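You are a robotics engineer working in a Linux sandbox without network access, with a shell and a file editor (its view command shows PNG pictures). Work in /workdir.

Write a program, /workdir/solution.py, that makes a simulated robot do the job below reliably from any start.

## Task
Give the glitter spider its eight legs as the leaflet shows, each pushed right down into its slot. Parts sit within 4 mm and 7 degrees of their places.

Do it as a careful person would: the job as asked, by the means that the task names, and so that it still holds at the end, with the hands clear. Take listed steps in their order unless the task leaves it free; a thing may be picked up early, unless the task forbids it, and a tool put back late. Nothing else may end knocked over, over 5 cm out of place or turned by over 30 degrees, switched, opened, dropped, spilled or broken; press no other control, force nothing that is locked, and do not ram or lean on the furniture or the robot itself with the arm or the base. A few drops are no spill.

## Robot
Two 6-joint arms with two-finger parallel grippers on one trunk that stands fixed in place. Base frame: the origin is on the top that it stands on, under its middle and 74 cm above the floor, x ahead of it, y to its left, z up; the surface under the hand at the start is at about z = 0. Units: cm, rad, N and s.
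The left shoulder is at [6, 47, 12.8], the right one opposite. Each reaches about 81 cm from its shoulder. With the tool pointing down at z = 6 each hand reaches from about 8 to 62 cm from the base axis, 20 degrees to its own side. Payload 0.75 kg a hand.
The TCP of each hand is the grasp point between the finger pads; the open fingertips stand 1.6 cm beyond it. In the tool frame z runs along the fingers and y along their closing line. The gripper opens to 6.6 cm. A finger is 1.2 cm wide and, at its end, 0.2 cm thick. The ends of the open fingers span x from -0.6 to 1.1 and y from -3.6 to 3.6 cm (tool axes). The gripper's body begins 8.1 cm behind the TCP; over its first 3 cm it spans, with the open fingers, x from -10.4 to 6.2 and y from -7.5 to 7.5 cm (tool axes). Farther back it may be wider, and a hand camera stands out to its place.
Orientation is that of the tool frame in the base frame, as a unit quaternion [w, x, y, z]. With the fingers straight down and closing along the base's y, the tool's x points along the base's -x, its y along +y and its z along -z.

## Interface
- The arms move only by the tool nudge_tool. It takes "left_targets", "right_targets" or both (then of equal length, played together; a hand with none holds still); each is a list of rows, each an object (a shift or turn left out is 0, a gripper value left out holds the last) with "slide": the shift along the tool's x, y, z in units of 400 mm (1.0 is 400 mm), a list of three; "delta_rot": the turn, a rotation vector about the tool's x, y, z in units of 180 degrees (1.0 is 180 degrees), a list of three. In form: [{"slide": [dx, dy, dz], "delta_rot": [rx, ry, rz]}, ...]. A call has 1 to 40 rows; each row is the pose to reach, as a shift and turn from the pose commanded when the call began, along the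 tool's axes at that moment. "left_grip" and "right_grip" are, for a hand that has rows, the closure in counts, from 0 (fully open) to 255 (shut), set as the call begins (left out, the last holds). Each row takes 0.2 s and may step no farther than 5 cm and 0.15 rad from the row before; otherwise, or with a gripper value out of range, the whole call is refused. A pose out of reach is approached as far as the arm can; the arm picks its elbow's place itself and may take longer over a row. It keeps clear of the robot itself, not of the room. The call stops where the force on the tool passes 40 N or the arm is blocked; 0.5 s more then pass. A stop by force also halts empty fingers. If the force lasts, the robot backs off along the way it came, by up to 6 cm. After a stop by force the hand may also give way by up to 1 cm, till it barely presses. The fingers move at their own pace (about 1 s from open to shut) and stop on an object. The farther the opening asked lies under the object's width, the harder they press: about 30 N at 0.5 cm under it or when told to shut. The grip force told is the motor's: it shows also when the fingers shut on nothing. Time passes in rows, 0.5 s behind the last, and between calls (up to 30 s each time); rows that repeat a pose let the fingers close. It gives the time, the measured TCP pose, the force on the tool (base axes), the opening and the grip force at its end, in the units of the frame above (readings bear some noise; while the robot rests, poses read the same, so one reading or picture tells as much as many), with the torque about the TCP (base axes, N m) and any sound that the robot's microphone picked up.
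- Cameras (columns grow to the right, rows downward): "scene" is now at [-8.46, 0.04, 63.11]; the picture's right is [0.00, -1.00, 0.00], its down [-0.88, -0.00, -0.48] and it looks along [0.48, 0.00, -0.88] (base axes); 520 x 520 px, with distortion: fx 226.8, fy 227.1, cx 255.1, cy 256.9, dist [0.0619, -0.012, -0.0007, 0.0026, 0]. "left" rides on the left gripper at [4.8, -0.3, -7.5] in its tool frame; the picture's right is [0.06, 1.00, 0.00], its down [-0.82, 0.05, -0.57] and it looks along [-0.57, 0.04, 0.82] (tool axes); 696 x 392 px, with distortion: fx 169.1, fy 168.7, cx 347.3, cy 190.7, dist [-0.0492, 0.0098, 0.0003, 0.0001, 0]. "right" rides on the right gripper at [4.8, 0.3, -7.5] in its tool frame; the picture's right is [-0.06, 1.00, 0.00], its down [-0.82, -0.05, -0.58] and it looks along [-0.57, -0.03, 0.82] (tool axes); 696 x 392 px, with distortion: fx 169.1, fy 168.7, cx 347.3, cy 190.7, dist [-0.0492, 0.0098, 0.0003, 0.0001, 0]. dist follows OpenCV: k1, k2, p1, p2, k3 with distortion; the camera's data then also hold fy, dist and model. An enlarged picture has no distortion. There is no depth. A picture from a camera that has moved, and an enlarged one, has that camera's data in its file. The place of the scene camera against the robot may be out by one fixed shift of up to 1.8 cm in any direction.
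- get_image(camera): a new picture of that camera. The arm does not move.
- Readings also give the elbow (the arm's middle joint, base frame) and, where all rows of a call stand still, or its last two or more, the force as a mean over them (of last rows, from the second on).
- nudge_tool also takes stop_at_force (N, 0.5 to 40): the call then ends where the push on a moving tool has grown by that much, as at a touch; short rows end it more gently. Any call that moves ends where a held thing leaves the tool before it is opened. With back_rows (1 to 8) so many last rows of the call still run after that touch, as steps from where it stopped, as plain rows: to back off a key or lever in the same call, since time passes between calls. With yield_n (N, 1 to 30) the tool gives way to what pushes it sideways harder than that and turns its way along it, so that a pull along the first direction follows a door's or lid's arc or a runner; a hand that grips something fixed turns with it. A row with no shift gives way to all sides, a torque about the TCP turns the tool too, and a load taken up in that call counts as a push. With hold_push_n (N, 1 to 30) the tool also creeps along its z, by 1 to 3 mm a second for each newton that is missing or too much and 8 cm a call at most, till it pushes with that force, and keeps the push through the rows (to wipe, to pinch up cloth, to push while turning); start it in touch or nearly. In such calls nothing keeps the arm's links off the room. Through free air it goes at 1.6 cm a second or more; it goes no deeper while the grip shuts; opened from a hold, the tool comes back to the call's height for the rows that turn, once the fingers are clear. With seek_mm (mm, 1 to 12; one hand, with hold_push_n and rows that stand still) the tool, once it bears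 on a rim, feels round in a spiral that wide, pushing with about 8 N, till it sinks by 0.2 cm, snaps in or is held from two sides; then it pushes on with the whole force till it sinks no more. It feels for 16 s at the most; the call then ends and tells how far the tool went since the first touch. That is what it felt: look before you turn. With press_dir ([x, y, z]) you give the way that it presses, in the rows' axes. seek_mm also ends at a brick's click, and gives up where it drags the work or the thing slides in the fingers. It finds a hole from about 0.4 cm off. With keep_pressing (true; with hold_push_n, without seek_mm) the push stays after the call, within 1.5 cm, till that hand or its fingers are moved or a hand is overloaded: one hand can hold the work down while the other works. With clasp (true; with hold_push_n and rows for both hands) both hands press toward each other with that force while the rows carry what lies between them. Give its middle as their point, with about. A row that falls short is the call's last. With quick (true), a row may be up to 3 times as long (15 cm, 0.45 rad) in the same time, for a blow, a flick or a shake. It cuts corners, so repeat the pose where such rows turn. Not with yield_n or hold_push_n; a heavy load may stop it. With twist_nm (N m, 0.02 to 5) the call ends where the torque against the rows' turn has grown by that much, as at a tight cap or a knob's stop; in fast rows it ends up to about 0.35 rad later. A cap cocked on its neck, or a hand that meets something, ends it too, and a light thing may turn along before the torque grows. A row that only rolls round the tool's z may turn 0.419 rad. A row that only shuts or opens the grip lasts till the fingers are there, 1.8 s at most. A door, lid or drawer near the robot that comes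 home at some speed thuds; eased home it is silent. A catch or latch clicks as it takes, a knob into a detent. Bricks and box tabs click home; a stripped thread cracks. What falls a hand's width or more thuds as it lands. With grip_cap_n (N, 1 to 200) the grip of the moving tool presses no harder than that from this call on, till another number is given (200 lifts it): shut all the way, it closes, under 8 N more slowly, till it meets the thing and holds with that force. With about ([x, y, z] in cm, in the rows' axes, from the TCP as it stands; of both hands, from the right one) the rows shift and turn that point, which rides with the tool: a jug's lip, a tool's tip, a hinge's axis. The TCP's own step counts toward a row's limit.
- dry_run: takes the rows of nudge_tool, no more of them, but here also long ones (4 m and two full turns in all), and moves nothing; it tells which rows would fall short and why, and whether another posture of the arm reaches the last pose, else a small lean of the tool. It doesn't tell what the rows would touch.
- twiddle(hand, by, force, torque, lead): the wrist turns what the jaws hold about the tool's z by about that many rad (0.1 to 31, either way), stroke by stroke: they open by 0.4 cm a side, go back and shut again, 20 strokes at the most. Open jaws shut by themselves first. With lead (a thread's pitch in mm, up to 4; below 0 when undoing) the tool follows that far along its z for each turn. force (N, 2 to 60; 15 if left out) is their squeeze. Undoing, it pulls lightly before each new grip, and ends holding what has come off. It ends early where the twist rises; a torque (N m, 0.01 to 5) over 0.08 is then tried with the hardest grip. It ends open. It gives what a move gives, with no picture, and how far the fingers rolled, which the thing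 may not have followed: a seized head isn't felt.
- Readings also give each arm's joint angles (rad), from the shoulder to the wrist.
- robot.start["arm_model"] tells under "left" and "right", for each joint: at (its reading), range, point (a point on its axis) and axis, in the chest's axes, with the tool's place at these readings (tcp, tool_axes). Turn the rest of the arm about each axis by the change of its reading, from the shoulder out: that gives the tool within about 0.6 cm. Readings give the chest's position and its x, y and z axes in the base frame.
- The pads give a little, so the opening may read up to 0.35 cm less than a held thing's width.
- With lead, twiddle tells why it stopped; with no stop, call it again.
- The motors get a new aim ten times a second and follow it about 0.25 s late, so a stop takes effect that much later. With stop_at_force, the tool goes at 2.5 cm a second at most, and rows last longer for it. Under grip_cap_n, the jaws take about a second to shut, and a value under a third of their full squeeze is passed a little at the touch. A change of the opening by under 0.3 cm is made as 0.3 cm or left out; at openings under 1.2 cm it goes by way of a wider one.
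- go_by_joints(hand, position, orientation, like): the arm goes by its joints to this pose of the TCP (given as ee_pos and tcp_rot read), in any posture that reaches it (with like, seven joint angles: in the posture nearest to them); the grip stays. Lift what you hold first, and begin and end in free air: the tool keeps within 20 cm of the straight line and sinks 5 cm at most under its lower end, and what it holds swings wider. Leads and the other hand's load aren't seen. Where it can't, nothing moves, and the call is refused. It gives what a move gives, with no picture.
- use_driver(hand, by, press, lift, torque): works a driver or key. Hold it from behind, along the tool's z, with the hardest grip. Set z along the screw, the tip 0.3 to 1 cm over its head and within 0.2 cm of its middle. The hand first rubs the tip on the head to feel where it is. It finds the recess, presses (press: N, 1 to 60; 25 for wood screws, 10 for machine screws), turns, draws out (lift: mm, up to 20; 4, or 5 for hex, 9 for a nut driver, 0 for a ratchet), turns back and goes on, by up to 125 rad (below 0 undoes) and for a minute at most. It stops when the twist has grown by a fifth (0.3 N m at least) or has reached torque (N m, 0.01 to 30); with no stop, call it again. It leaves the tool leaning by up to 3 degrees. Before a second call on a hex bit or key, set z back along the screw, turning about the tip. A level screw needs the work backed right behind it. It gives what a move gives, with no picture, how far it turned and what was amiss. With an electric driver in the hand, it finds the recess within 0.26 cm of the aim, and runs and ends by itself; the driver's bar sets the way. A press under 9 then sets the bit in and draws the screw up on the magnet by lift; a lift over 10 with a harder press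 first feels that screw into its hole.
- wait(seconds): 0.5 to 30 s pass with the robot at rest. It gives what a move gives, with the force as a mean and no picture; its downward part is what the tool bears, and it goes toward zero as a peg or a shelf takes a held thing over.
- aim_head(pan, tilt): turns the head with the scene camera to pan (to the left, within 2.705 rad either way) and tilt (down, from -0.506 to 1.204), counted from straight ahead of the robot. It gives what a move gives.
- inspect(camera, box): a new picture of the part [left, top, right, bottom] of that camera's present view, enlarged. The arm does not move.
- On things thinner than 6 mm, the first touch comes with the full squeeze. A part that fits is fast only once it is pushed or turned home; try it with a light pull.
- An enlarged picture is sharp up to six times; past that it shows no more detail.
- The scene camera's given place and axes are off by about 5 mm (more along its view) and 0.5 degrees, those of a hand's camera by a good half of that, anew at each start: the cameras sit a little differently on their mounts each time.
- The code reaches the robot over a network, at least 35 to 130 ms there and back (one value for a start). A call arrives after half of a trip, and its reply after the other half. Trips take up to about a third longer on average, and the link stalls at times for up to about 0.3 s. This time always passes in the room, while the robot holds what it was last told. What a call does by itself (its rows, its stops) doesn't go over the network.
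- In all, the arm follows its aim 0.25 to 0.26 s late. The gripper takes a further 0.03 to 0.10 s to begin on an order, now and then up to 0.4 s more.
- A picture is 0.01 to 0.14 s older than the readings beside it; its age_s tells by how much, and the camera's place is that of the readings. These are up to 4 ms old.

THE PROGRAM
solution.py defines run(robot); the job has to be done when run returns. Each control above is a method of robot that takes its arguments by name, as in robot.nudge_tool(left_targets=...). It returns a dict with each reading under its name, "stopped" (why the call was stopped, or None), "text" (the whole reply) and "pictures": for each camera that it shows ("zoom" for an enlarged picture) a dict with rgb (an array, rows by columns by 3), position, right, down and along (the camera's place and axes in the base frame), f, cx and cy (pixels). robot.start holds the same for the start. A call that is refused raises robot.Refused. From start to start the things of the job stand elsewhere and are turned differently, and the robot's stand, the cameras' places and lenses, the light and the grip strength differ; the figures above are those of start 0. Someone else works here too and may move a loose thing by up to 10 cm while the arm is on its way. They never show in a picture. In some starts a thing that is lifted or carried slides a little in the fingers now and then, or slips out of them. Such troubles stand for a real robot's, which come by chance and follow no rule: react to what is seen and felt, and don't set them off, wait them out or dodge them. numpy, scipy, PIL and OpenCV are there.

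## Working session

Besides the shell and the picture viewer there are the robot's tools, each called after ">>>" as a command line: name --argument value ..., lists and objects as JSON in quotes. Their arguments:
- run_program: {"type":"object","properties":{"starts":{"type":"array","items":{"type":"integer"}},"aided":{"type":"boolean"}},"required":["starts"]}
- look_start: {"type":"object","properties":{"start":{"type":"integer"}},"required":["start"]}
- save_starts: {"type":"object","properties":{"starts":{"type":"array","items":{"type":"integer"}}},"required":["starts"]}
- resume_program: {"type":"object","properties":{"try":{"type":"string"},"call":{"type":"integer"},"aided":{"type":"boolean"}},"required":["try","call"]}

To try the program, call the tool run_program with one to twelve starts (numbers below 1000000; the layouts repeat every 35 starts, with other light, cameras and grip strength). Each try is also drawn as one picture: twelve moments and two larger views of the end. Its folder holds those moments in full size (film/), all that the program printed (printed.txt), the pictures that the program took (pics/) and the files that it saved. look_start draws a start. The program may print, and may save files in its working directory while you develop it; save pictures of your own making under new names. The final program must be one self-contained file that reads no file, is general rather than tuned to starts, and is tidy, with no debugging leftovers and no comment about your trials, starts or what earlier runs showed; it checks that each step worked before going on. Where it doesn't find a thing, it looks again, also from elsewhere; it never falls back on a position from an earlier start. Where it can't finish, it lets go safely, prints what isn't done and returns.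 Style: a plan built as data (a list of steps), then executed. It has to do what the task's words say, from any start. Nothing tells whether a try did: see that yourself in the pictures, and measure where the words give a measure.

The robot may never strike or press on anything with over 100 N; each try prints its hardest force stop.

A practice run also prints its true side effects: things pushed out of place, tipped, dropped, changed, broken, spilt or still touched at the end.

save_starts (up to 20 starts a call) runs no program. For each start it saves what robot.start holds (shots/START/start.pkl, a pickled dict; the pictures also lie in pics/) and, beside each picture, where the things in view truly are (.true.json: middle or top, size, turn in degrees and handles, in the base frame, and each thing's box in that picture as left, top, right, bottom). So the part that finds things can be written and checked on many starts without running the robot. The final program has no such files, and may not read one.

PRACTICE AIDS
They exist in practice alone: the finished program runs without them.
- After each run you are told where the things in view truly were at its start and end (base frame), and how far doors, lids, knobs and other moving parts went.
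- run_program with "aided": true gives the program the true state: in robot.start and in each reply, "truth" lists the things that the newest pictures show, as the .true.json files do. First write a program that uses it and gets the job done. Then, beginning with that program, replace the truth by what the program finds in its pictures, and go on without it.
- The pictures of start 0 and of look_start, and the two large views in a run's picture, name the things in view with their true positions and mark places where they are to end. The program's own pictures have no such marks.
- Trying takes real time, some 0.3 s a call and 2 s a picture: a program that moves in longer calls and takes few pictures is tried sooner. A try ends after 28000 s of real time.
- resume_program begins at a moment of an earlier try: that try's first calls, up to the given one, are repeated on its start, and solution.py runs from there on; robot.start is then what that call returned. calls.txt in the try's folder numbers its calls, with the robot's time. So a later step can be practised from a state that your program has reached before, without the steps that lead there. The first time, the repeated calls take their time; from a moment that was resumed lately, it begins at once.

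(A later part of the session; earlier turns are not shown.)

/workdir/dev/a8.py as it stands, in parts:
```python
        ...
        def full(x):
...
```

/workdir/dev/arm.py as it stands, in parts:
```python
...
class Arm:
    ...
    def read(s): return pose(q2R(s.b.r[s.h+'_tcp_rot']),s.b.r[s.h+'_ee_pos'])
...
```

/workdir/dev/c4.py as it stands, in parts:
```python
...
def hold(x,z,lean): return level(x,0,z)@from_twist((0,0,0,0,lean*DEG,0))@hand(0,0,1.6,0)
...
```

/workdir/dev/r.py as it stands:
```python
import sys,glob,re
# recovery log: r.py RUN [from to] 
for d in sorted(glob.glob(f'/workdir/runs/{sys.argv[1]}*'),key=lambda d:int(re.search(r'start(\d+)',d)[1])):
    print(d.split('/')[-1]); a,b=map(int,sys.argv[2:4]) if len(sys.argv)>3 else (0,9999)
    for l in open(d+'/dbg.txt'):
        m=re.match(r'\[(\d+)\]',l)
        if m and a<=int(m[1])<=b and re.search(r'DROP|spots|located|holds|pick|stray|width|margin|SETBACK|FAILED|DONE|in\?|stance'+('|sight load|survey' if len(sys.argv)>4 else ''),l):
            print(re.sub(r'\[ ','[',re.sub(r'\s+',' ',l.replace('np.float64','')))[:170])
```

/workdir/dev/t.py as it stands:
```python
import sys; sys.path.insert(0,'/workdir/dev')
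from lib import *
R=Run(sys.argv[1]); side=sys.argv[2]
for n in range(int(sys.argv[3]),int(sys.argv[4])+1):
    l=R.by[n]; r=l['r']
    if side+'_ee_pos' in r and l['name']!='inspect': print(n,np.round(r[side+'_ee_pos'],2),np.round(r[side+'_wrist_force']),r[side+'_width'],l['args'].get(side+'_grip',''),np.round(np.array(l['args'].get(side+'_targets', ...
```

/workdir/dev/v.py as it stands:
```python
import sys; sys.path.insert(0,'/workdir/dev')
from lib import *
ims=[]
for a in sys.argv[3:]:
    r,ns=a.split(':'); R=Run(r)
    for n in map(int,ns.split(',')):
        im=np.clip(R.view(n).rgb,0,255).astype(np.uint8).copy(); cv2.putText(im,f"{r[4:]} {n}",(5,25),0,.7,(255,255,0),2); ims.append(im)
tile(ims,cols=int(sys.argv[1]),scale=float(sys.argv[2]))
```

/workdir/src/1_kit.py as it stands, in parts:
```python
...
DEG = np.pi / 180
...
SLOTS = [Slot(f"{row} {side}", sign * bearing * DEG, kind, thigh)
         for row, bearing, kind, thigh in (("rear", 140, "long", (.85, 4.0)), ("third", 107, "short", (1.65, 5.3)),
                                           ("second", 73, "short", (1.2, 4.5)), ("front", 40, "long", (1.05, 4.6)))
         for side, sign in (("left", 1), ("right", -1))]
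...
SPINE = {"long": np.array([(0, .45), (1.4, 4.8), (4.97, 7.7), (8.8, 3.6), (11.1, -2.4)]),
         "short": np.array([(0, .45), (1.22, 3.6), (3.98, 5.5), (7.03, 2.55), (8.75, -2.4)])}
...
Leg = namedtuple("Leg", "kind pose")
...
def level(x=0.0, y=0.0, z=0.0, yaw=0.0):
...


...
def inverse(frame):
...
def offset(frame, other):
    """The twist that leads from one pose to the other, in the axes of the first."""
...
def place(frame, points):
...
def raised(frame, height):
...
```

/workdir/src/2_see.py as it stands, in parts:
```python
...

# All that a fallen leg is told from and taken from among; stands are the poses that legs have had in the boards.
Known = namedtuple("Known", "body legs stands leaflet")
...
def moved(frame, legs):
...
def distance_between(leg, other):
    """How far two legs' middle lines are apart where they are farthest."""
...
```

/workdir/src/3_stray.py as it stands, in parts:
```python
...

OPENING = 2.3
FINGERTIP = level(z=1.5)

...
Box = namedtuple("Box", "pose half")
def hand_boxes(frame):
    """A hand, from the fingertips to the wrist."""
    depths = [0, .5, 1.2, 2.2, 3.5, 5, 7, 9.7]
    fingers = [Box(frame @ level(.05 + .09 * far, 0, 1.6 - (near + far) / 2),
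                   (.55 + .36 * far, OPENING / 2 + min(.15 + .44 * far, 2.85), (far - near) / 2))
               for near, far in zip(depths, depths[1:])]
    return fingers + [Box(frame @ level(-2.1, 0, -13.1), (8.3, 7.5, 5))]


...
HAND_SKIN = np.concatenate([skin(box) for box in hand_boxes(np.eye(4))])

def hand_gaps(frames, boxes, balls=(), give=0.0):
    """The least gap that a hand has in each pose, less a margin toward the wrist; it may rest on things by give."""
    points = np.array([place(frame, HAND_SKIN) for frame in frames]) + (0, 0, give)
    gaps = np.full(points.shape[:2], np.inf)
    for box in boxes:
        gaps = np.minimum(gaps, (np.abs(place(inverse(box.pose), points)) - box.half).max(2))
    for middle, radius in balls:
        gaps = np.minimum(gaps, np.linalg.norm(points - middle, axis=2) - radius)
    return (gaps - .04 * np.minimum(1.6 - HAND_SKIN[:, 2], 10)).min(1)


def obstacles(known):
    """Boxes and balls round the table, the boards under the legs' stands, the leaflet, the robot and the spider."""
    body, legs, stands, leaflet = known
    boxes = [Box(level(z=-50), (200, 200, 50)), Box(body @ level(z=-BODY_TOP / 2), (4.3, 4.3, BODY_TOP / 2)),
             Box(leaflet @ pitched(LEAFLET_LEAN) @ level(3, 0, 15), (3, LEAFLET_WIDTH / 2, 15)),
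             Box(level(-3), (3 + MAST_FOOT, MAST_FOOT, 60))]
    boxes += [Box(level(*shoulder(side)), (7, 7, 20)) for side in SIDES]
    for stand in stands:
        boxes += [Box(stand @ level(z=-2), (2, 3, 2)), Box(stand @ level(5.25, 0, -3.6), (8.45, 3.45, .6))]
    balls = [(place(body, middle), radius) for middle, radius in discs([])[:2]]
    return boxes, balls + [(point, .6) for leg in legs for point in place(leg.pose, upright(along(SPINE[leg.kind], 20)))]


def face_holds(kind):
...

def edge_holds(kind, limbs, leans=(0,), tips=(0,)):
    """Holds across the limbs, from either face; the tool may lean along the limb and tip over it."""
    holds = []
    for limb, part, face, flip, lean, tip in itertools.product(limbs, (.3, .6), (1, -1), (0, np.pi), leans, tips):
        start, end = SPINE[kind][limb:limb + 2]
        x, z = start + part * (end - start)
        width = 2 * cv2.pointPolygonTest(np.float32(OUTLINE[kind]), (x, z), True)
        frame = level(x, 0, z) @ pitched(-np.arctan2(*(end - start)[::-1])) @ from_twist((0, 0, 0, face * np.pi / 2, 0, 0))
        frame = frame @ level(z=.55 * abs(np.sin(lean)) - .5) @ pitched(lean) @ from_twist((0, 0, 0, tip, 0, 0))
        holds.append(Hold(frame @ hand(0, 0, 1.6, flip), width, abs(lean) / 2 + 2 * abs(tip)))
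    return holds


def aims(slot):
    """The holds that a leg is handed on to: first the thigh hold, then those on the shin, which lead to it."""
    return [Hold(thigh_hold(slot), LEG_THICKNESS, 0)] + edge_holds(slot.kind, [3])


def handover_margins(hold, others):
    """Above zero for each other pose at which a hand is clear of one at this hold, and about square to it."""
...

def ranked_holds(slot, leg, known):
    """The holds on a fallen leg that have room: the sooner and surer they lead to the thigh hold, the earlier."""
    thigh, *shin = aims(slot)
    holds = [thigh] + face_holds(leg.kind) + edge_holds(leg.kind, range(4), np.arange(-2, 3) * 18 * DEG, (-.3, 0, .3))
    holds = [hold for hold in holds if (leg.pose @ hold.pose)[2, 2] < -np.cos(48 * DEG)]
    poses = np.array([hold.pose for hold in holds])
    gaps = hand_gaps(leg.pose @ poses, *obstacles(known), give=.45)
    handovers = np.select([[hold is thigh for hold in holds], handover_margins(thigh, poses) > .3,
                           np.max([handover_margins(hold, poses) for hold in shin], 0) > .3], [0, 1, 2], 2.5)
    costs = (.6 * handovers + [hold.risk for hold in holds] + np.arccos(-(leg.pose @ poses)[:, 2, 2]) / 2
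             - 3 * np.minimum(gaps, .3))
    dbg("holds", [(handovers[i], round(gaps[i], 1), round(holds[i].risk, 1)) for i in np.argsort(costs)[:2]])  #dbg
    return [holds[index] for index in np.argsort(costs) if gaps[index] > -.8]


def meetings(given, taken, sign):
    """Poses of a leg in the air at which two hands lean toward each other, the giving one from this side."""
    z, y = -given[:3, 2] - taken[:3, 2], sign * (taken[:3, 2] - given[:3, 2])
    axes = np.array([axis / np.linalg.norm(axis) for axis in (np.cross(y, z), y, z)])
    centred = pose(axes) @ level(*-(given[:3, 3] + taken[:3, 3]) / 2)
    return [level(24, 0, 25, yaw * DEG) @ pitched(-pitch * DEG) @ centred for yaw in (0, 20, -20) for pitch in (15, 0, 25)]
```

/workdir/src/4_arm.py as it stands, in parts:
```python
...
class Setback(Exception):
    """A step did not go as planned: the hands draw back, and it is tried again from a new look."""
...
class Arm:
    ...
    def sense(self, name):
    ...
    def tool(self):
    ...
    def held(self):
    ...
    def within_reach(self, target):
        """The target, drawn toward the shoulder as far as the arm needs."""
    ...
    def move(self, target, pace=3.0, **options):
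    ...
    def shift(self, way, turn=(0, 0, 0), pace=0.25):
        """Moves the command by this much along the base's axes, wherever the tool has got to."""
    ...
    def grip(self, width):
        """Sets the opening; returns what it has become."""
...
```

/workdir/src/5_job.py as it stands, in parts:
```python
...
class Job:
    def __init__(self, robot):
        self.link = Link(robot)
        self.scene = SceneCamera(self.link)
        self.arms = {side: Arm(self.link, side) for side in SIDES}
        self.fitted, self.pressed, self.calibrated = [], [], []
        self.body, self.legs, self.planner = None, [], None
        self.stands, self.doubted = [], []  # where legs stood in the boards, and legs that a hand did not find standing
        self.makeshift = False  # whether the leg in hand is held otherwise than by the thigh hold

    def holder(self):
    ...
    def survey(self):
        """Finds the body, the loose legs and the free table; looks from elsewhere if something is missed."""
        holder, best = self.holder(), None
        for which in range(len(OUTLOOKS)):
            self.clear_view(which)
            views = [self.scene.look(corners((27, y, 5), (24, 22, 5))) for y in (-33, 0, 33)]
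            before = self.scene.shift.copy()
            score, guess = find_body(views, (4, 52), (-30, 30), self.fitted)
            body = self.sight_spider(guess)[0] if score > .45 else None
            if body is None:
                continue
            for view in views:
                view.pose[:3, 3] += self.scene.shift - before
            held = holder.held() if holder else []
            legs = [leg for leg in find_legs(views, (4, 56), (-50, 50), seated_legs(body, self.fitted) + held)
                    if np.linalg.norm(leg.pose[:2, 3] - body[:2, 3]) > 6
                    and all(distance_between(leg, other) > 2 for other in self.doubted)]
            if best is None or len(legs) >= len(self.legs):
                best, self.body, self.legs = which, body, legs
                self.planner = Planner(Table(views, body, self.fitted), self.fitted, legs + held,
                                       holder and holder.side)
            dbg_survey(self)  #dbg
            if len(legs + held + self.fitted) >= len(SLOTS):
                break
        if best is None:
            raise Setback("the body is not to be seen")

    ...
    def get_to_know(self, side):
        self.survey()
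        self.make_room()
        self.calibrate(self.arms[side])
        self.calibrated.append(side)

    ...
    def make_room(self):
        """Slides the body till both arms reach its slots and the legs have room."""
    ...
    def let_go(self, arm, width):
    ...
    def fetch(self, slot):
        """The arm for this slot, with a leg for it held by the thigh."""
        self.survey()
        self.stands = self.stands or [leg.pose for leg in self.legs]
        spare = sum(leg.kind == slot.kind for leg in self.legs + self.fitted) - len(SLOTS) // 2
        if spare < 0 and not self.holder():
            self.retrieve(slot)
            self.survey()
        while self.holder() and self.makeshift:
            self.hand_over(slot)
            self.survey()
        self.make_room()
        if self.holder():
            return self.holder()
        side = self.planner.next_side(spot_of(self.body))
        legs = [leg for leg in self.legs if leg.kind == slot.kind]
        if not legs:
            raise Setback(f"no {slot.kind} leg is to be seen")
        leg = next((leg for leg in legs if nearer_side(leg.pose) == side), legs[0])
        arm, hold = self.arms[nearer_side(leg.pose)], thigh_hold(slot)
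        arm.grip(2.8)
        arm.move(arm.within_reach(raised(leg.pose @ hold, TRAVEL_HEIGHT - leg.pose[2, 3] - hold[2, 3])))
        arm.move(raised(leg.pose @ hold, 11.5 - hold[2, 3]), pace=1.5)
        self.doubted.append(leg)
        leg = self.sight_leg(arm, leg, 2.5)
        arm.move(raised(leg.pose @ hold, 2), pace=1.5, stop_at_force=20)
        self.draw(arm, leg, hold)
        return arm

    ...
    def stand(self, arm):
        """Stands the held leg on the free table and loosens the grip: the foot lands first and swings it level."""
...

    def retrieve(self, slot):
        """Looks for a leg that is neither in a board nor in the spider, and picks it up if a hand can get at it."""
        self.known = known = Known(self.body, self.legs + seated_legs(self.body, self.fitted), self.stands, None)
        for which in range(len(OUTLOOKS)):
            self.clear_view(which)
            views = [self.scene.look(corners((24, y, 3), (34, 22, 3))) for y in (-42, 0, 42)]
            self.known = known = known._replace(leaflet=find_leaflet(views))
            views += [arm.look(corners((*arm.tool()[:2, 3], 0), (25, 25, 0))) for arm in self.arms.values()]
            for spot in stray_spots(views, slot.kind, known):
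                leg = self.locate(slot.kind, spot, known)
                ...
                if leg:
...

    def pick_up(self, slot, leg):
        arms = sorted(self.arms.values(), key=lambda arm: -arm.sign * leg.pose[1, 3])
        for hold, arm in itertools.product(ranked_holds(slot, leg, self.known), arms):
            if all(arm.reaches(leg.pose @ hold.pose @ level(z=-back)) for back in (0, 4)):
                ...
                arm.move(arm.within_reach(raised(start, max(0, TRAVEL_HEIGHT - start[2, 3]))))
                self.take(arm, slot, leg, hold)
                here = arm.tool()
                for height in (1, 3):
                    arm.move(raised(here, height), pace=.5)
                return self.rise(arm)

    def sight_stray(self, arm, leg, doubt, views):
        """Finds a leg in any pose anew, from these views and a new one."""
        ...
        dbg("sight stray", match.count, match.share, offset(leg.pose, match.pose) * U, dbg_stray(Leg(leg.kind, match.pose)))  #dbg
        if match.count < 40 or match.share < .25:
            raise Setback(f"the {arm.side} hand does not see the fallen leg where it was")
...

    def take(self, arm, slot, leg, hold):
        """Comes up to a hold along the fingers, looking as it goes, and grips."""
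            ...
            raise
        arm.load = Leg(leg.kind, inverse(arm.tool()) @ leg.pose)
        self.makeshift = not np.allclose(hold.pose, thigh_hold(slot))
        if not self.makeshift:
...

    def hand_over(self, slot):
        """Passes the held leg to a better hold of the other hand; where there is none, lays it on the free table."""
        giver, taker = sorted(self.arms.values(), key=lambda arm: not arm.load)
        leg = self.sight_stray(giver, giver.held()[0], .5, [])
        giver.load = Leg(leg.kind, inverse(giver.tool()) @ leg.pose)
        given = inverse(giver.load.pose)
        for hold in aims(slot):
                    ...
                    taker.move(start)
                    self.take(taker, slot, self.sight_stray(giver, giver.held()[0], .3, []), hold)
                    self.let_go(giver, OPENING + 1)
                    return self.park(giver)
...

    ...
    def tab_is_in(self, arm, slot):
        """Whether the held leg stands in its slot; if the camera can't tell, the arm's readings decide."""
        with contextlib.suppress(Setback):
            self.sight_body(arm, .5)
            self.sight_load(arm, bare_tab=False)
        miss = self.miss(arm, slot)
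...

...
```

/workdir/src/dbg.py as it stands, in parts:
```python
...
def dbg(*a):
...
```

```bash
cd /workdir && python3 - <<'E'
p='src/3_stray.py'; s=open(p).read()
s=s.replace('''OPENING = 2.3
''','''SLACK = 1.3  # how much wider than the leg the fingers come up to it
''').replace("OPENING / 2 + min","(1 + SLACK) / 2 + min")
a=s.index('def hand_gaps('); b=s.index('def obstacles(')
s=s[:a]+'''def hand_gaps(frames, boxes, balls=(), give=0.0, doubt=0.0):
    """The least gap that a hand has in each pose, less a margin that grows toward the wrist.

    The hand may rest on things by the give, and they may lie aside by the doubt.
    """
    points = np.array([place(frame, HAND_SKIN) for frame in frames]) + (0, 0, give)
    gaps = np.full(points.shape[:2], np.inf)
    for box in boxes:
        gaps = np.minimum(gaps, (np.abs(place(inverse(box.pose), points)) - box.half - (doubt, doubt, 0)).max(2))
    for middle, radius in balls:
        gaps = np.minimum(gaps, np.linalg.norm(points - middle, axis=2) - radius - doubt)
    return (gaps - .04 * np.minimum(1.6 - HAND_SKIN[:, 2], 10)).min(1)


'''+s[b:]
s=s.replace('''def edge_holds(kind, limbs, leans=(0,), tips=(0,)):
    """Holds across the limbs, from either face; the tool may lean along the limb and tip over it."""
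    holds = []
    for limb, part, face, flip, lean, tip in itertools.product(limbs, (.3, .6), (1, -1), (0, np.pi), leans, tips):
        start, end = SPINE[kind][limb:limb + 2]
        x, z = start + part * (end - start)
''','''def edge_holds(kind, places, leans=(0,), tips=(0,)):
    """Holds across the limbs, counted from the collar, from either face; the tool may lean along and tip over them."""
    holds = []
    for at, face, flip, lean, tip in itertools.product(places, (1, -1), (0, np.pi), leans, tips):
        start, end = SPINE[kind][int(at):][:2]
        x, z = start + at % 1 * (end - start)
''')
s=s.replace("edge_holds(slot.kind, [3])","edge_holds(slot.kind, (3.3, 3.6))")
a=s.index('def ranked_holds('); b=s.index('def meetings(')
s=s[:a]+'''def ranked_holds(slot, leg, known, tried):
    """The holds on a fallen leg that have room: the sooner and surer they lead to the thigh hold, the earlier."""
    thigh, *shin = aims(slot)
    holds = [thigh] + face_holds(leg.kind) + edge_holds(leg.kind, (.6, 1.5, 2.35, 2.65, 3.25, 3.5, 3.75),
                                                        np.arange(-2, 3) * 18 * DEG, (-.3, 0, .3))
    holds = [hold for hold in holds if (leg.pose @ hold.pose)[2, 2] < -np.cos(48 * DEG)]
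    poses = np.array([hold.pose for hold in holds])
    frames = leg.pose @ poses
    gaps, spare = (hand_gaps(frames, *obstacles(known), give=.45, doubt=doubt) for doubt in (0, .8))
    handovers = np.select([[hold is thigh for hold in holds], handover_margins(thigh, poses) > .3,
                           np.max([handover_margins(hold, poses) for hold in shin], 0) > .3], [0, 1, 2], 2.5)
    costs = .6 * handovers + [hold.risk for hold in holds] + np.arccos(-frames[:, 2, 2]) / 2
    costs += sum(np.linalg.norm(frames[:, :3, 3] - frame[:3, 3], axis=1) < 2 for frame in tried)
    costs -= 3 * np.minimum(gaps, .3) + 1.5 * np.clip(spare, -.4, .3)
    dbg("holds", [f"n{handovers[i]} g{gaps[i]:.1f} s{spare[i]:.1f} r{holds[i].risk:.1f}" for i in np.argsort(costs)[:2]])  #dbg
    return [holds[index] for index in np.argsort(costs) if gaps[index] > -.8]


'''+s[b:]
open(p,'w').write(s)

p='src/5_job.py'; s=open(p).read()
s=s.replace('''                    and all(distance_between(leg, other) > 2 for other in self.doubted)]''','''                    and (not self.stands or any(distance_between(leg, other) < 3 for other in self.untouched))]''')
s=s.replace('''        self.stands, self.doubted = [], []  # where legs stood in the boards, and legs that a hand did not find standing
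''','''        self.stands, self.untouched = [], []  # the legs as they stood in the boards, and those no hand has gone for
        self.known, self.tried = None, []  # what lies round a fallen leg, and where a hand has gone for it
''')
a=s.index("        self.stands = self.stands or"); b=s.index("        self.make_room()\n        if self.holder():")
s=s[:a]+'''        if not self.stands:
            self.stands = self.untouched = self.legs
        if self.makeshift or sum(leg.kind == slot.kind for leg in self.planner.legs + self.fitted) < len(SLOTS) / 2:
            self.recover(slot)
'''+s[b:]
s=s.replace("        self.doubted.append(leg)\n","        self.untouched = [other for other in self.untouched if distance_between(leg, other) > 3]\n")
s=s.replace('''    def retrieve(self, slot):''','''    def recover(self, slot):
        if not self.holder():
            self.retrieve(slot)
        while self.holder() and self.makeshift:
            self.hand_over(slot)
        self.survey()

    def retrieve(self, slot):''')
s=s.replace("ranked_holds(slot, leg, self.known), arms)","ranked_holds(slot, leg, self.known, self.tried), arms)")
s=s.replace('''                self.take(arm, slot, leg, hold)
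                here = arm.tool()
                for height in (1, 3):
                    arm.move(raised(here, height), pace=.5)
''','''                self.tried.append(leg.pose @ hold.pose)
                self.take(arm, slot, leg, hold)
                here = arm.tool()
                for height in (1, 3):
                    arm.move(raised(here, height) if self.makeshift else here @ level(z=-height), pace=.5)
''')
s=s.replace("if match.count < 40 or match.share < .25:","if match.count < 15 or match.share < .2:")
a=s.index("    def take(self"); b=s.index("        arm.load = Leg(leg.kind, inverse(arm.tool()) @ leg.pose)\n        self.makeshift = not")
s=s[:a]+'''    def close_in(self, arm, target, rest):
        """Goes on along the fingers till the tool is at the target or the fingertips rest lightly on something."""
        for _ in range(10):
            axes, miss = arm.tool()[:3, :3], offset(arm.tool(), target)[:3]
            push = (rest - arm.sense("wrist_force")) @ axes[:, 2]
            if push > 6:
                arm.shift(axes[:, 2] * (4 - push) / 25)
            if push > 6 or miss[2] < .1:
                break
            arm.shift(axes @ (*.7 * miss[:2], min(miss[2], .4)))
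        dbg("at stray", miss * 10, push)  #dbg

    def take(self, arm, slot, leg, hold):
        """Comes up to a hold along the fingers, looking as it goes, and grips."""
        arm.grip(hold.width + SLACK)
        try:
            views = []
            for back, doubt in ((14, 1), (7, .5), (2.8, .3)):
                arm.move(arm.within_reach(leg.pose @ hold.pose @ level(z=-back)), pace=1.5, stop_at_force=20)
                leg = self.sight_stray(arm, leg, doubt, views)
            arm.move(leg.pose @ hold.pose @ level(z=-2.2))
            rest = arm.sense("wrist_force")
            for opening in (hold.width + .5, 0):
                self.close_in(arm, leg.pose @ hold.pose, rest)
                width = arm.grip(opening)
            dbg("width", width, hold.width)  #dbg
            if abs(width - hold.width + .1) > .3:
                raise Setback(f"the fingers closed to {width:.2f} cm, not on the leg")
        except Setback:
            self.let_go(arm, 3.3)
            raise
'''+s[b:]
s=s.replace("OPENING + 1","3.3")
s=s.replace('''        leg = self.sight_stray(giver, giver.held()[0], .5, [])
        giver.load = Leg(leg.kind, inverse(giver.tool()) @ leg.pose)
''','''        with contextlib.suppress(Setback):
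            giver.load = moved(inverse(giver.tool()), [self.sight_stray(giver, giver.held()[0], .5, [])])[0]
''')
s=s.replace("self.take(taker, slot, self.sight_stray(giver, giver.held()[0], .3, []), hold)","self.take(taker, slot, giver.held()[0], hold)")
open(p,'w').write(s)
p='src/3_stray.py'; s=open(p).read()
s=s.replace("boxes += [Box(stand @ level(z=-2), (2, 3, 2)), Box(stand @ level(5.25","boxes += [Box(stand.pose @ level(z=-2), (2, 3, 2)), Box(stand.pose @ level(5.25")
open(p,'w').write(s)
p='src/2_see.py'; s=open(p).read()
s=s.replace("stands are the poses that legs have had in the boards.","stands are all legs as they stood in the boards.")
open(p,'w').write(s)
E
echo 'CHOOSE = lambda rng: [0, 1, 2, 3]' > /tmp/ch.py; python3 src/build.py dev/x2.py /tmp/ch.py
```

```text
1764 lines
```

>>> run_program --starts '[0,1,2,5,7,8,13,14]' --aided true

```text
start 0: the program ran to its end; ended at 1068 s after 760 calls; force stops 1, the hardest at 47 N; side effects: none; picture: runs/021_start0/film.png
truly, at the start (base frame, cm): spider body middle [22.3, -2.4, 3.4], turned -117.0 degrees; long spider leg middle [20.2, -28.4, 7.0], turned -79.0 degrees; short spider leg middle [25.8, -26.0, 5.9], turned -79.0 degrees; long spider leg middle [31.9, -26.0, 7.0], turned -79.0 degrees; short spider leg middle [37.6, -23.7, 5.9], turned -79.0 degrees; short spider leg middle [20.9, 29.9, 5.9], turned 91.0 degrees; short spider leg middle [26.9, 30.0, 5.9], turned 91.0 degrees; long spider leg middle [32.9, 31.3, 7.0], turned 91.0 degrees; long spider leg middle [38.9, 31.3, 7.0], turned 91.0 degrees; spider parts board middle [29.8, 31.1, 2.1], turned -89.0 degrees; spider fittings board middle [28.9, -26.6, 2.1], turned -79.0 degrees; spider leaflet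 middle [56.5, -3.6, 13.3], turned -93.0 degrees
truly, at the end (base frame, cm): spider body middle [22.4, -0.8, 3.4], turned -153.0 degrees; long spider leg middle [20.0, -28.7, 7.0], turned -78.0 degrees; short spider leg middle [16.3, -3.8, 4.7], turned -135.0 degrees; long spider leg middle [29.1, -2.0, 5.8], turned -22.0 degrees; short spider leg middle [37.3, -23.8, 5.9], turned -78.0 degrees; short spider leg middle [28.4, 2.4, 4.7], turned 10.0 degrees; short spider leg middle [26.5, 30.3, 5.9], turned 90.0 degrees; long spider leg middle [32.5, 31.6, 7.0], turned 90.0 degrees; long spider leg middle [19.6, -7.0, 5.8], turned -103.0 degrees; spider parts board middle [29.4, 31.4, 2.1], turned -90.0 degrees; spider fittings board middle [28.7, -26.8, 2.1], turned -78.0 degrees
Setback: the leg could not be handed over.
Setback: the right arm was stopped: stopped in row 5 (right hand): the force on.
Setback: the leg could not be handed over.

start 1: the program ran to its end; ended at 1070 s after 726 calls; force stops 0; side effects: none; picture: runs/021_start1/film.png
truly, at the start (base frame, cm): spider body middle [38.9, 3.3, 3.4], turned -159.0 degrees; long spider leg middle [24.9, -21.7, 7.0], turned -111.0 degrees; short spider leg middle [31.0, -22.6, 5.9], turned -111.0 degrees; long spider leg middle [36.2, -25.9, 7.0], turned -111.0 degrees; short spider leg middle [42.2, -26.9, 5.9], turned -111.0 degrees; short spider leg middle [23.4, 29.9, 5.9], turned 95.0 degrees; short spider leg middle [29.4, 30.4, 5.9], turned 95.0 degrees; long spider leg middle [35.2, 32.1, 7.0], turned 95.0 degrees; long spider leg middle [41.2, 32.6, 7.0], turned 95.0 degrees; spider parts board middle [32.2, 31.7, 2.1], turned -85.0 degrees; spider fittings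 board middle [33.3, -24.7, 2.1], turned -111.0 degrees; spider leaflet middle [60.1, 4.9, 13.3], turned -88.0 degrees
truly, at the end (base frame, cm): spider body middle [24.1, 1.1, 3.4], turned -147.0 degrees; long spider leg middle [30.9, 0.5, 5.8], turned -18.0 degrees; short spider leg middle [18.4, -2.5, 4.7], turned -130.0 degrees; long spider leg middle [36.0, -26.3, 7.0], turned -110.0 degrees; short spider leg middle [42.1, -27.1, 5.9], turned -109.0 degrees; short spider leg middle [29.8, 4.9, 4.7], turned 16.0 degrees; short spider leg middle [28.9, 30.8, 5.9], turned 93.0 degrees; long spider leg middle [21.9, -5.3, 5.8], turned -97.0 degrees; long spider leg middle [40.8, 32.9, 7.0], turned 94.0 degrees; spider parts board middle [31.8, 32.1, 2.1], turned -86.0 degrees; spider fittings board middle [33.2, -25.2, 2.1], turned -110.0 degrees
Setback: the leg could not be handed over.
Setback: the fingers closed to 0.00 cm, not on the leg.

start 2: the program ran to its end; ended at 1078 s after 742 calls; force stops 0; side effects: none; picture: runs/021_start2/film.png
truly, at the start (base frame, cm): spider body middle [30.9, -1.7, 3.4], turned -7.0 degrees; long spider leg middle [23.9, -27.3, 7.0], turned -103.0 degrees; short spider leg middle [30.0, -27.5, 5.9], turned -103.0 degrees; long spider leg middle [35.6, -30.0, 7.0], turned -103.0 degrees; short spider leg middle [41.7, -30.2, 5.9], turned -103.0 degrees; short spider leg middle [24.7, 25.2, 5.9], turned 92.0 degrees; short spider leg middle [30.7, 25.3, 5.9], turned 92.0 degrees; long spider leg middle [36.6, 26.8, 7.0], turned 92.0 degrees; long spider leg middle [42.6, 26.9, 7.0], turned 92.0 degrees; spider fittings board middle [32.6, -29.3, 2.1], turned -103.0 degrees; spider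 parts board middle [33.6, 26.5, 2.1], turned -88.0 degrees; spider leaflet middle [60.7, -4.4, 13.3], turned -86.0 degrees
truly, at the end (base frame, cm): spider body middle [22.9, 3.1, 3.4], turned -10.0 degrees; long spider leg middle [18.3, 8.2, 5.8], turned 121.0 degrees; short spider leg middle [29.9, -27.7, 5.9], turned -102.0 degrees; long spider leg middle [35.5, -30.2, 7.0], turned -102.0 degrees; short spider leg middle [41.6, -30.3, 5.9], turned -102.0 degrees; short spider leg middle [29.6, 1.9, 4.7], turned 7.0 degrees; short spider leg middle [16.2, 4.2, 4.7], turned 153.0 degrees; long spider leg middle [28.9, 6.4, 5.8], turned 40.0 degrees; long spider leg middle [42.1, 27.2, 7.0], turned 90.0 degrees; spider fittings board middle [32.6, -29.4, 2.1], turned -102.0 degrees; spider parts board middle [33.0, 27.1, 2.1], turned -90.0 degrees
Setback: the leg could not be handed over.

start 5: the program ran to its end; ended at 1050 s after 756 calls; force stops 0; side effects: spider leg7 on the floor; picture: runs/021_start5/film.png
truly, at the start (base frame, cm): spider body middle [32.1, -7.5, 3.4], turned 76.0 degrees; long spider leg middle [26.4, -35.8, 7.0], turned -74.0 degrees; short spider leg middle [31.9, -33.0, 5.9], turned -74.0 degrees; long spider leg middle [38.0, -32.6, 7.0], turned -74.0 degrees; short spider leg middle [43.4, -29.8, 5.9], turned -74.0 degrees; short spider leg middle [24.1, 23.1, 5.9], turned 99.0 degrees; short spider leg middle [30.0, 24.1, 5.9], turned 99.0 degrees; long spider leg middle [35.7, 26.2, 7.0], turned 99.0 degrees; long spider leg middle [41.6, 27.2, 7.0], turned 99.0 degrees; spider fittings board middle [35.0, -33.3, 2.1], turned -74.0 degrees; spider parts board middle [32.7, 25.6, 2.1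], turned -81.0 degrees; spider leaflet middle [62.1, -4.3, 13.3], turned -88.0 degrees
truly, at the end (base frame, cm): spider body middle [20.0, -1.4, 3.4], turned 69.0 degrees; long spider leg middle [25.7, -36.3, 7.0], turned -73.0 degrees; short spider leg middle [9.4, -29.8, 0.4], turned 58.0 degrees; long spider leg middle [17.9, 5.1, 5.8], turned 119.0 degrees; short spider leg middle [22.4, 5.0, 4.7], turned 87.0 degrees; short spider leg middle [17.6, -7.8, 4.7], turned -128.0 degrees; short spider leg middle [16.1, 117.9, -69.8], turned 91.0 degrees; long spider leg middle [14.1, -4.9, 5.8], turned -160.0 degrees; long spider leg middle [41.2, 27.5, 7.0], turned 98.0 degrees; spider fittings board middle [34.2, -33.8, 2.1], turned -73.0 degrees; spider parts board middle [32.3, 26.1, 2.1], turned -82.0 degrees
Setback: the left hand does not see the fallen leg where it was.

start 7: the program ran to its end; ended at 981 s after 721 calls; force stops 0; side effects: none; picture: runs/021_start7/film.png
truly, at the start (base frame, cm): spider body middle [40.7, -10.7, 3.4], turned 179.0 degrees; long spider leg middle [26.2, -35.4, 7.0], turned -99.0 degrees; short spider leg middle [32.3, -35.1, 5.9], turned -99.0 degrees; long spider leg middle [38.1, -37.2, 7.0], turned -99.0 degrees; short spider leg middle [44.2, -36.9, 5.9], turned -99.0 degrees; short spider leg middle [25.6, 23.1, 5.9], turned 62.0 degrees; short spider leg middle [30.9, 20.3, 5.9], turned 62.0 degrees; long spider leg middle [36.8, 18.5, 7.0], turned 62.0 degrees; long spider leg middle [42.1, 15.7, 7.0], turned 62.0 degrees; spider parts board middle [34.0, 19.8, 2.1], turned -118.0 degrees; spider fittings board middle [35.0, -36.6, 2.1], turned -99.0 degrees; spider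 leaflet middle [62.4, -10.7, 13.3], turned -90.0 degrees
truly, at the end (base frame, cm): spider body middle [20.7, -3.1, 3.4], turned 158.0 degrees; long spider leg middle [24.1, -9.1, 5.8], turned -72.0 degrees; short spider leg middle [14.4, -0.5, 4.7], turned 174.0 degrees; long spider leg middle [37.7, -37.4, 7.0], turned -97.0 degrees; short spider leg middle [43.8, -36.9, 5.9], turned -97.0 degrees; short spider leg middle [25.4, 23.4, 5.9], turned 62.0 degrees; short spider leg middle [27.0, -5.6, 4.7], turned -39.0 degrees; long spider leg middle [14.2, -5.0, 5.8], turned -152.0 degrees; long spider leg middle [41.8, 15.9, 7.0], turned 62.0 degrees; spider fittings board middle [34.7, -36.9, 2.1], turned -97.0 degrees; spider parts board middle [33.7, 20.1, 2.1], turned -118.0 degrees

start 8: the program ran to its end; ended at 1023 s after 706 calls; force stops 0; side effects: none; picture: runs/021_start8/film.png
truly, at the start (base frame, cm): spider body middle [34.3, 4.6, 3.4], turned 156.0 degrees; long spider leg middle [20.5, -24.3, 7.0], turned -97.0 degrees; short spider leg middle [26.6, -23.7, 5.9], turned -97.0 degrees; long spider leg middle [32.4, -25.6, 7.0], turned -97.0 degrees; short spider leg middle [38.5, -25.1, 5.9], turned -97.0 degrees; short spider leg middle [19.9, 26.4, 5.9], turned 102.0 degrees; short spider leg middle [25.8, 27.6, 5.9], turned 102.0 degrees; long spider leg middle [31.4, 30.1, 7.0], turned 102.0 degrees; long spider leg middle [37.2, 31.4, 7.0], turned 102.0 degrees; spider parts board middle [28.4, 29.3, 2.1], turned -78.0 degrees; spider fittings board middle [29.4, -25.2, 2.1], turned -97.0 degrees; spider leaflet middle [56.0, 6.6, 13.3], turned -93.0 degrees
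truly, at the end (base frame, cm): spider body middle [22.8, -1.2, 3.4], turned 179.0 degrees; long spider leg middle [28.0, -5.5, 5.8], turned -51.0 degrees; short spider leg middle [16.0, -1.0, 4.7], turned -164.0 degrees; long spider leg middle [32.2, -25.9, 7.0], turned -96.0 degrees; short spider leg middle [29.6, -1.3, 4.7], turned -19.0 degrees; short spider leg middle [19.6, 26.6, 5.9], turned 102.0 degrees; short spider leg middle [25.5, 27.8, 5.9], turned 102.0 degrees; long spider leg middle [17.3, -5.3, 5.8], turned -132.0 degrees; long spider leg middle [36.9, 31.5, 7.0], turned 102.0 degrees; spider parts board middle [28.1, 29.5, 2.1], turned -78.0 degrees; spider fittings board middle [29.2, -25.5, 2.1], turned -96.0 degrees
Setback: the left hand does not see the body where it was.
Setback: the fingers closed to 0.00 cm, not on the leg.

start 13: the program ran to its end; ended at 970 s after 664 calls; force stops 0; side effects: spider leg1 on the floor; picture: runs/021_start13/film.png
truly, at the start (base frame, cm): spider body middle [27.0, -0.1, 3.4], turned -19.0 degrees; long spider leg middle [23.9, -24.1, 7.0], turned -87.0 degrees; short spider leg middle [29.9, -22.6, 5.9], turned -87.0 degrees; long spider leg middle [35.9, -23.5, 7.0], turned -87.0 degrees; short spider leg middle [41.8, -22.0, 5.9], turned -87.0 degrees; short spider leg middle [23.5, 28.7, 5.9], turned 81.0 degrees; short spider leg middle [29.4, 27.8, 5.9], turned 81.0 degrees; long spider leg middle [35.5, 28.1, 7.0], turned 81.0 degrees; long spider leg middle [41.4, 27.1, 7.0], turned 81.0 degrees; spider parts board middle [32.5, 28.4, 2.1], turned -99.0 degrees; spider fittings board middle [32.9, -23.6, 2.1], turned -87.0 degrees; spider leaflet middle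 [62.4, 2.0, 13.3], turned -89.0 degrees
truly, at the end (base frame, cm): spider body middle [22.7, 2.2, 3.4], turned 4.0 degrees; long spider leg middle [-143.4, -37.9, -73.6], turned -33.0 degrees; short spider leg middle [29.5, -23.1, 5.9], turned -86.0 degrees; long spider leg middle [17.1, 6.0, 5.8], turned 133.0 degrees; short spider leg middle [41.5, -22.3, 5.9], turned -86.0 degrees; short spider leg middle [29.5, 2.6, 4.7], turned 21.0 degrees; short spider leg middle [16.0, 1.7, 4.7], turned 167.0 degrees; long spider leg middle [27.7, 6.8, 5.8], turned 54.0 degrees; long spider leg middle [40.6, 27.5, 7.0], turned 80.0 degrees; spider parts board middle [31.8, 29.0, 2.1], turned -101.0 degrees; spider fittings board middle [32.5, -24.1, 2.1], turned -86.0 degrees

start 14: the program ran to its end; ended at 861 s after 608 calls; force stops 0; side effects: none; picture: runs/021_start14/film.png
truly, at the start (base frame, cm): spider body middle [37.0, -9.1, 3.4], turned 121.0 degrees; long spider leg middle [24.5, -40.0, 7.0], turned -76.0 degrees; short spider leg middle [30.0, -37.3, 5.9], turned -76.0 degrees; long spider leg middle [36.1, -37.0, 7.0], turned -76.0 degrees; short spider leg middle [41.7, -34.3, 5.9], turned -76.0 degrees; short spider leg middle [25.9, 17.4, 5.9], turned 93.0 degrees; short spider leg middle [31.9, 17.7, 5.9], turned 93.0 degrees; long spider leg middle [37.8, 19.3, 7.0], turned 93.0 degrees; long spider leg middle [43.8, 19.6, 7.0], turned 93.0 degrees; spider fittings board middle [33.2, -37.7, 2.1], turned -76.0 degrees; spider parts board middle [34.8, 18.9, 2.1], turned -87.0 degrees; spider leaflet middle [60.7, -10.7, 13.3], turned -91.0 degrees
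truly, at the end (base frame, cm): spider body middle [22.0, -4.4, 3.4], turned 159.0 degrees; long spider leg middle [23.8, -40.4, 7.0], turned -75.0 degrees; short spider leg middle [29.3, -37.7, 5.9], turned -75.0 degrees; long spider leg middle [25.5, -10.2, 5.8], turned -70.0 degrees; short spider leg middle [28.4, -6.7, 4.7], turned -37.0 degrees; short spider leg middle [25.4, 17.9, 5.9], turned 92.0 degrees; short spider leg middle [15.7, -1.9, 4.7], turned 176.0 degrees; long spider leg middle [15.5, -6.4, 5.8], turned -151.0 degrees; long spider leg middle [43.3, 19.8, 7.0], turned 92.0 degrees; spider fittings board middle [32.3, -38.0, 2.1], turned -75.0 degrees; spider parts board middle [34.2, 19.3, 2.1], turned -88.0 degrees
```

```bash
cd /workdir; python3 dev/r.py 021 | grep -E "^021|DROP|holds|SETBACK|in\?|located" | sed -E "s/^\[[0-9]+\] holds \['([^']*)'.*/\1/; s/^\[([0-9]+)\] DROP (\w+) (\w)\w+ /\n \1 \2 \3 /; s/^\[[0-9]+\] located ([0-9]+) ([0-9.]+) at (\[[^]]*\]).*tilt (.*)/\2 \3 \4/; s/^\[[0-9]+\] in\?.*/IN/; s/^\[([0-9]+)\] SETBACK (.{1,32}).*/!\1 \2/; s/^021_/\n/" | tr '\n' ' ' | sed -E 's/  +([0-9]+ (lift|spider|transit))/\n \1/g; s/ (start[0-9]+)/\n\1/g'
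```

```text
start0
 96 spider l [21.3 -3. 18.6]  0.78 [21.6 -6.8 5.2] 53/53  n2.5 g1.9 s1.1 r0.3 !159 the leg could not be handed over 0.84 [11. -20.3 0.5] 90/90  n2.5 g0.5 s0.5 r0.0 !220 the right arm was stopped: stopp !235 the leg could not be handed over 0.82 [12.8 -19.6 2.7] 99/99  n1.0 g2.3 s1.5 r0.2 IN
 379 lift l [31.7 -21.5 16.3]  0.78 [33.4 -29.9 6.1] 1/1  n0.0 g1.7 s0.9 r0.0 IN
 497 transit s [22.2 -12.2 25.1]  0.65 [21.5 -7.1 3.4] 127/127  n2.5 g0.1 s-0.7 r0.9 IN
 639 lift s [21.8 27.5 14.8]  0.65 [14.3 32.5 1.2] 95/94  n1.0 g0.2 s0.2 r0.2 IN 
start1
 98 lift l [35.7 27.2 11.4]  0.54 [32. 31.8 7.2] 41/41  n2.5 g1.7 s0.9 r0.3 !161 the leg could not be handed over 0.73 [30.5 15.8 0.6] 90/90  n1.0 g0.5 s0.5 r0.0 IN
 322 lift l [27.2 -17.9 20.9]  0.63 [26.1 -38.8 1. ] 98/95  n1.0 g1.1 s0.6 r0.0 IN
 461 lift s [32.4 -21.1 17.2]  0.43 [31.4 -24. 7. ] 11/13  n0.0 g1.3 s0.5 r0.0 IN
 581 spider s [28. 3.5 18.3]  0.73 [43.7 12.6 0.4] 89/90  n1.0 g0.3 s0.3 r0.0 !654 the fingers closed to 0.00 cm, n IN 
start2
 97 lift l [36.7 22.4 15.5]  0.57 [35.6 48.5 4.9] 139/140  n1.0 g3.0 s2.2 r0.1 IN
 264 spider l [19.8 4.7 13.1]  0.6 [9.8 5.6 0.4] 90/90  n1.0 g0.3 s0.1 r0.0 IN
 421 transit s [25.7 12.2 25.1]  0.46 [39.6 15.1 1.4] 100/98  n1.0 g0.4 s0.3 r0.2 IN
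 556 lift s [30. 23.4 17.8]  0.67 [20.8 42.6 0.8] 90/90  n2.5 g0.5 s0.4 r0.0 !622 the leg could not be handed over 0.67 [11.1 21. 0.6] 90/90  n1.0 g0.6 s0.6 r0.0 IN 
start5
 96 spider l [20.3 1.9 21.2]  0.59 [0.3 21.6 0.8] 90/90  n1.0 g0.8 s0.8 r0.0 IN
 238 transit l [31.9 16.9 25.3]  0.71 [38.8 6.2 5. ] 140/140  n1.0 g0.9 s0.9 r0.1 !302 the left hand does not see the f IN
 416 lift s [30.2 22.8 25. ]  0.65 [43.1 -30.4 5.9] 0/1  n0.0 g-0.5 s-1.3 r0.0 IN [556] located 0 0 0  0.11 [15.9 4.7 6.5] 167/1  0.59 [31.4 -33.7 5.9] 0/1  n0.0 g-0.4 s-1.2 r0.0
 611 lift s [13.2 -30.8 30.3]  0.23 [10.6 -28.4 3.5] 162/90  [655] located 0 0 0  0.16 [14. 3.6 2.6] 34/1  0.23 [11.5 -28.2 3. ] 160/90  0.17 [15.1 4.6 3.9] 34/1  IN 
start7
 105 transit l [29. 8.3 24.9]  0.54 [33.1 -0.4 5.1] 139/140  n1.0 g1.0 s1.0 r0.1 IN
 245 spider l [22.9 -4.6 21. ]  0.54 [39.3 -15.7 0.7] 92/90  n1.0 g0.7 s0.7 r0.0 IN
 390 lift s [29.9 18.3 15.5]  0.28 [32.9 20.8 1.5] 69/97  0.39 [32.7 -35.8 5.9] 6/5  n0.0 g-0.3 s-1.1 r0.0 IN 0.23 [33.2 21.4 4.2] 108/97  [561] located 0 0 0  0.41 [30. 21.2 9.2] 138/1  0.32 [33.1 20.9 1.1] 64/97  n1.0 g0.3 s-0.5 r0.2 !597 in drop the left hand does not s 0.38 [32.7 20.9 3.5] 98/97  n1.0 g0.6 s0.6 r0.0 IN 
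start8 !33 the left hand does not see the b
 116 transit l [27.9 15.2 24.2]  0.77 [40. 2. 0.6] 91/90  n1.0 g0.5 s0.2 r0.2 !186 the fingers closed to 0.00 cm, n IN
 303 lift l [21.3 -19.6 20.2]  0.84 [22.6 -36.2 1.3] 92/93  n1.0 g0.9 s0.7 r0.0 IN
 444 lift s [26.9 -21.6 24.1]  0.66 [24.8 -42.3 4.1] 144/144  n1.0 g2.2 s1.4 r0.1 IN
 584 lift s [38.8 -22.6 22.6]  0.62 [37. -43.9 3.9] 144/144  n1.0 g2.2 s1.4 r0.1 IN 
start13
 94 lift l [34.7 22.8 18.8]  0.4 [35.4 18.4 3.2] 104/107  n1.0 g1.8 s1.0 r0.0 IN
 232 transit l [22.3 -6.3 24.5]  0.52 [36.7 -23.8 7.3] 1/0  n0.0 g-0.3 s-1.1 r0.0 IN
 367 lift s [22.9 26.1 13.4]  0.31 [24.9 32. 3. ] 107/103  n1.0 g0.5 s0.5 r0.0 IN
 531 transit s [23.5 12.6 24.6]  0.31 [30.5 27.9 3.6] 62/63  n1.0 g1.0 s0.2 r0.2 IN 
start14
 97 lift l [37.7 14.6 11.5]  0.52 [37.2 19.4 8. ] 10/10  n0.0 g1.7 s0.9 r0.0 IN
 210 lift l [34.5 -33.8 15.1]  0.3 [35.1 -37.8 6.7] 3/0  n0.0 g1.6 s0.8 r0.0 IN
 324 spider s [18.3 -2.7 15.2]  0.52 [15.2 4.7 0.5] 93/90  n1.0 g0.3 s0.3 r0.8 IN
 466 transit s [34. -21.1 25.4]  0.33 [29. -12.3 4. ] 146/144  n2.0 g0.8 s-0.0 r0.1 IN 
```

```bash
cd /workdir && python3 dev/r.py 021_start1 615 654 | cut -c1-130; python3 dev/r.py 021_start8 150 186 | cut -c1-130; python3 dev/r.py 021_start5 285 302 | cut -c1-130; grep -E "located|spots" runs/021_start5/dbg.txt | sed -n 9,12p | cut -c1-100;  grep -E "located|spots" runs/021_start7/dbg.txt | sed -n 5,6p | cut -c1-100; grep -E "located" runs/021_start13/dbg.txt | cut -c1-20;grep -E "located" runs/021_start14/dbg.txt | cut -c1-20
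```

```text
021_start1
[615] located 632 0.73 at [43.7 12.6 0.4] err [-0.1 -0.6 0. ] tilt 89/90 
[616] holds ['n1.0 g0.3 s0.3 r0.0', 'n1.0 g0.3 s0.3 r0.0'] 
[616] pick left 1.25 0.0 [[0. -0. -1. ] 
[620] sight stray 181 0.91 [0.8 -0.1 0.7 0.6 -1. -1.6] at [43.6 12.5 0.6] err [-0.2 -0.7 0.2] tilt 88/90 
[622] sight stray 337 0.85 [0.1 -0. 0.1 0. 0. 0.3] at [43.6 12.5 0.6] err [-0.2 -0.7 0.2] tilt 89/90 
[624] sight stray 315 0.77 [-0. -0. 0.1 -0.1 -0. 0.1] at [43.6 12.5 0.6] err [-0.2 -0.7 0.2] tilt 89/90 
[630] at stray [-1.3 0.4 0.6] 0.6 
[631] at stray [-1.1 0.3 0.4] 0.6 
[632] width 1.29 1.25 
[637] sight stray 129 0.57 [-0.2 -0.4 -1.4 0.3 -0.9 0.7] at [43.3 12.9 25.1] err [-0.2 -0.7 0.2] tilt 89/90 
[637] margin 0.38 
[643] sight stray 150 0.9 [2.8 -10.2 -12.5 -1.4 0.7 -1.7] at [37.3 6.1 24.9] err [1.2 -1.2 0.9] tilt 80/79 
[645] sight stray 270 0.89 [0. 0. 0. 0.1 0. 0. ] at [37.2 6.1 24.8] err [1.1 -1.2 0.8] tilt 79/79 
[647] sight stray 298 0.88 [-0.8 0. 0.6 -0. -0.4 0.1] at [37.3 6.1 24.8] err [1.2 -1.1 0.8] tilt 79/79 
[648] at stray [-86.7 -3.3 -21.2] 0.0 
[649] at stray [-86.9 -3. -21.4] 0.46 
[650] width 0.0 0.8 
[654] SETBACK the fingers closed to 0.00 cm, not on the leg 
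021_start13
021_start14
021_start8
[153] sight stray 232 0.94 [-0.3 -0.3 2. 1.3 -0.1 -0.1] at [40. 2.2 0.7] err [0. 0. 0.3] tilt 89/90 
[155] sight stray 436 0.9 [-0.1 0.1 -0. 0.1 0.1 -0. ] at [40. 2.2 0.6] err [0. -0. 0.2] tilt 90/90 
[157] sight stray 260 0.57 [0.3 -0.1 0.3 1.4 0.3 0.1] at [40. 2.2 0.7] err [0. 0. 0.3] tilt 89/90 
[163] at stray [0.4 0.7 -0.2] -0.14 
[164] at stray [0.6 0.6 -0.3] -0.11 
[165] width 0.92 0.98 
[170] sight stray 161 0.85 [-1.4 0.3 -0.2 -1.7 0.1 -0.1] at [36.3 6.3 23.9] err [-0.1 0. 0.2] tilt 90/90 
[170] margin 0.75 
[175] sight stray 87 0.35 [7. -1.3 1.5 1.5 -1.2 1.1] at [35.6 7.2 25.2] err [0.6 -0.1 0.4] tilt 83/85 
[177] sight stray 177 0.36 [0.4 0.2 -0.1 0.1 -0.2 -0. ] at [35.6 7.2 25.2] err [0.6 0. 0.4] tilt 83/85 
[179] sight stray 169 0.35 [0. -0.2 -0.6 0.2 -0.5 0.1] at [35.6 7.2 25.2] err [0.6 -0. 0.4] tilt 83/85 
[180] at stray [-218.4 51.1 -65.1] 0.0 
[181] at stray [-217.1 53.6 -64.8] 0.8 
[182] width 0.0 0.8 
[186] SETBACK the fingers closed to 0.00 cm, not on the leg 
021_start5
[286] at stray [-1.3 -0.6 1. ] 2.15 
[287] at stray [-1.1 -0.6 0.7] 3.05 
[288] width 0.7 0.8 
[293] sight stray 125 0.79 [-0.8 0.6 1.5 0. 2.2 0.3] at [36. 2. 28.8] err [0.4 -0.5 0.1] tilt 139/139 
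[293] margin 0.55 
[298] sight stray 17 0.07 [9.7 13.4 -3.4 7. 6.5 19.9] at [34.6 4.2 29.6] err [-0.8 2.2 1.7] tilt 97/104 
[302] SETBACK the left hand does not see the fallen leg where it was 
[565] located 90 0.11 at [15.9  4.7  6.5] err [-6.5 -0.3  1.8] tilt 167/1
[574] located 393 0.59 at [ 31.4 -33.7   5.9] err [-0.  -0.4 -0. ] tilt 0/1
[638] spots [  7.8 -28.2  10.    1.5  21.8   4.8] [21.   5.7  4.7]
[646] located 203 0.23 at [ 10.6 -28.4   3.5] err [1.2 1.4 3.1] tilt 162/90
[416] spots [ 34.2  20.8  34.5 -34.5  15.  -11.2] [23.2  4.   3.3]
[424] located 250 0.28 at [32.9 20.8  1.5] err [ 0.2 -0.3 -1.6] tilt 69/97
[128] located 419 0.
[264] located 365 0.
[404] located 270 0.
[566] located 266 0.
[131] located 432 0.
[244] located 238 0.
[358] located 416 0.
[498] located 285 0.
```

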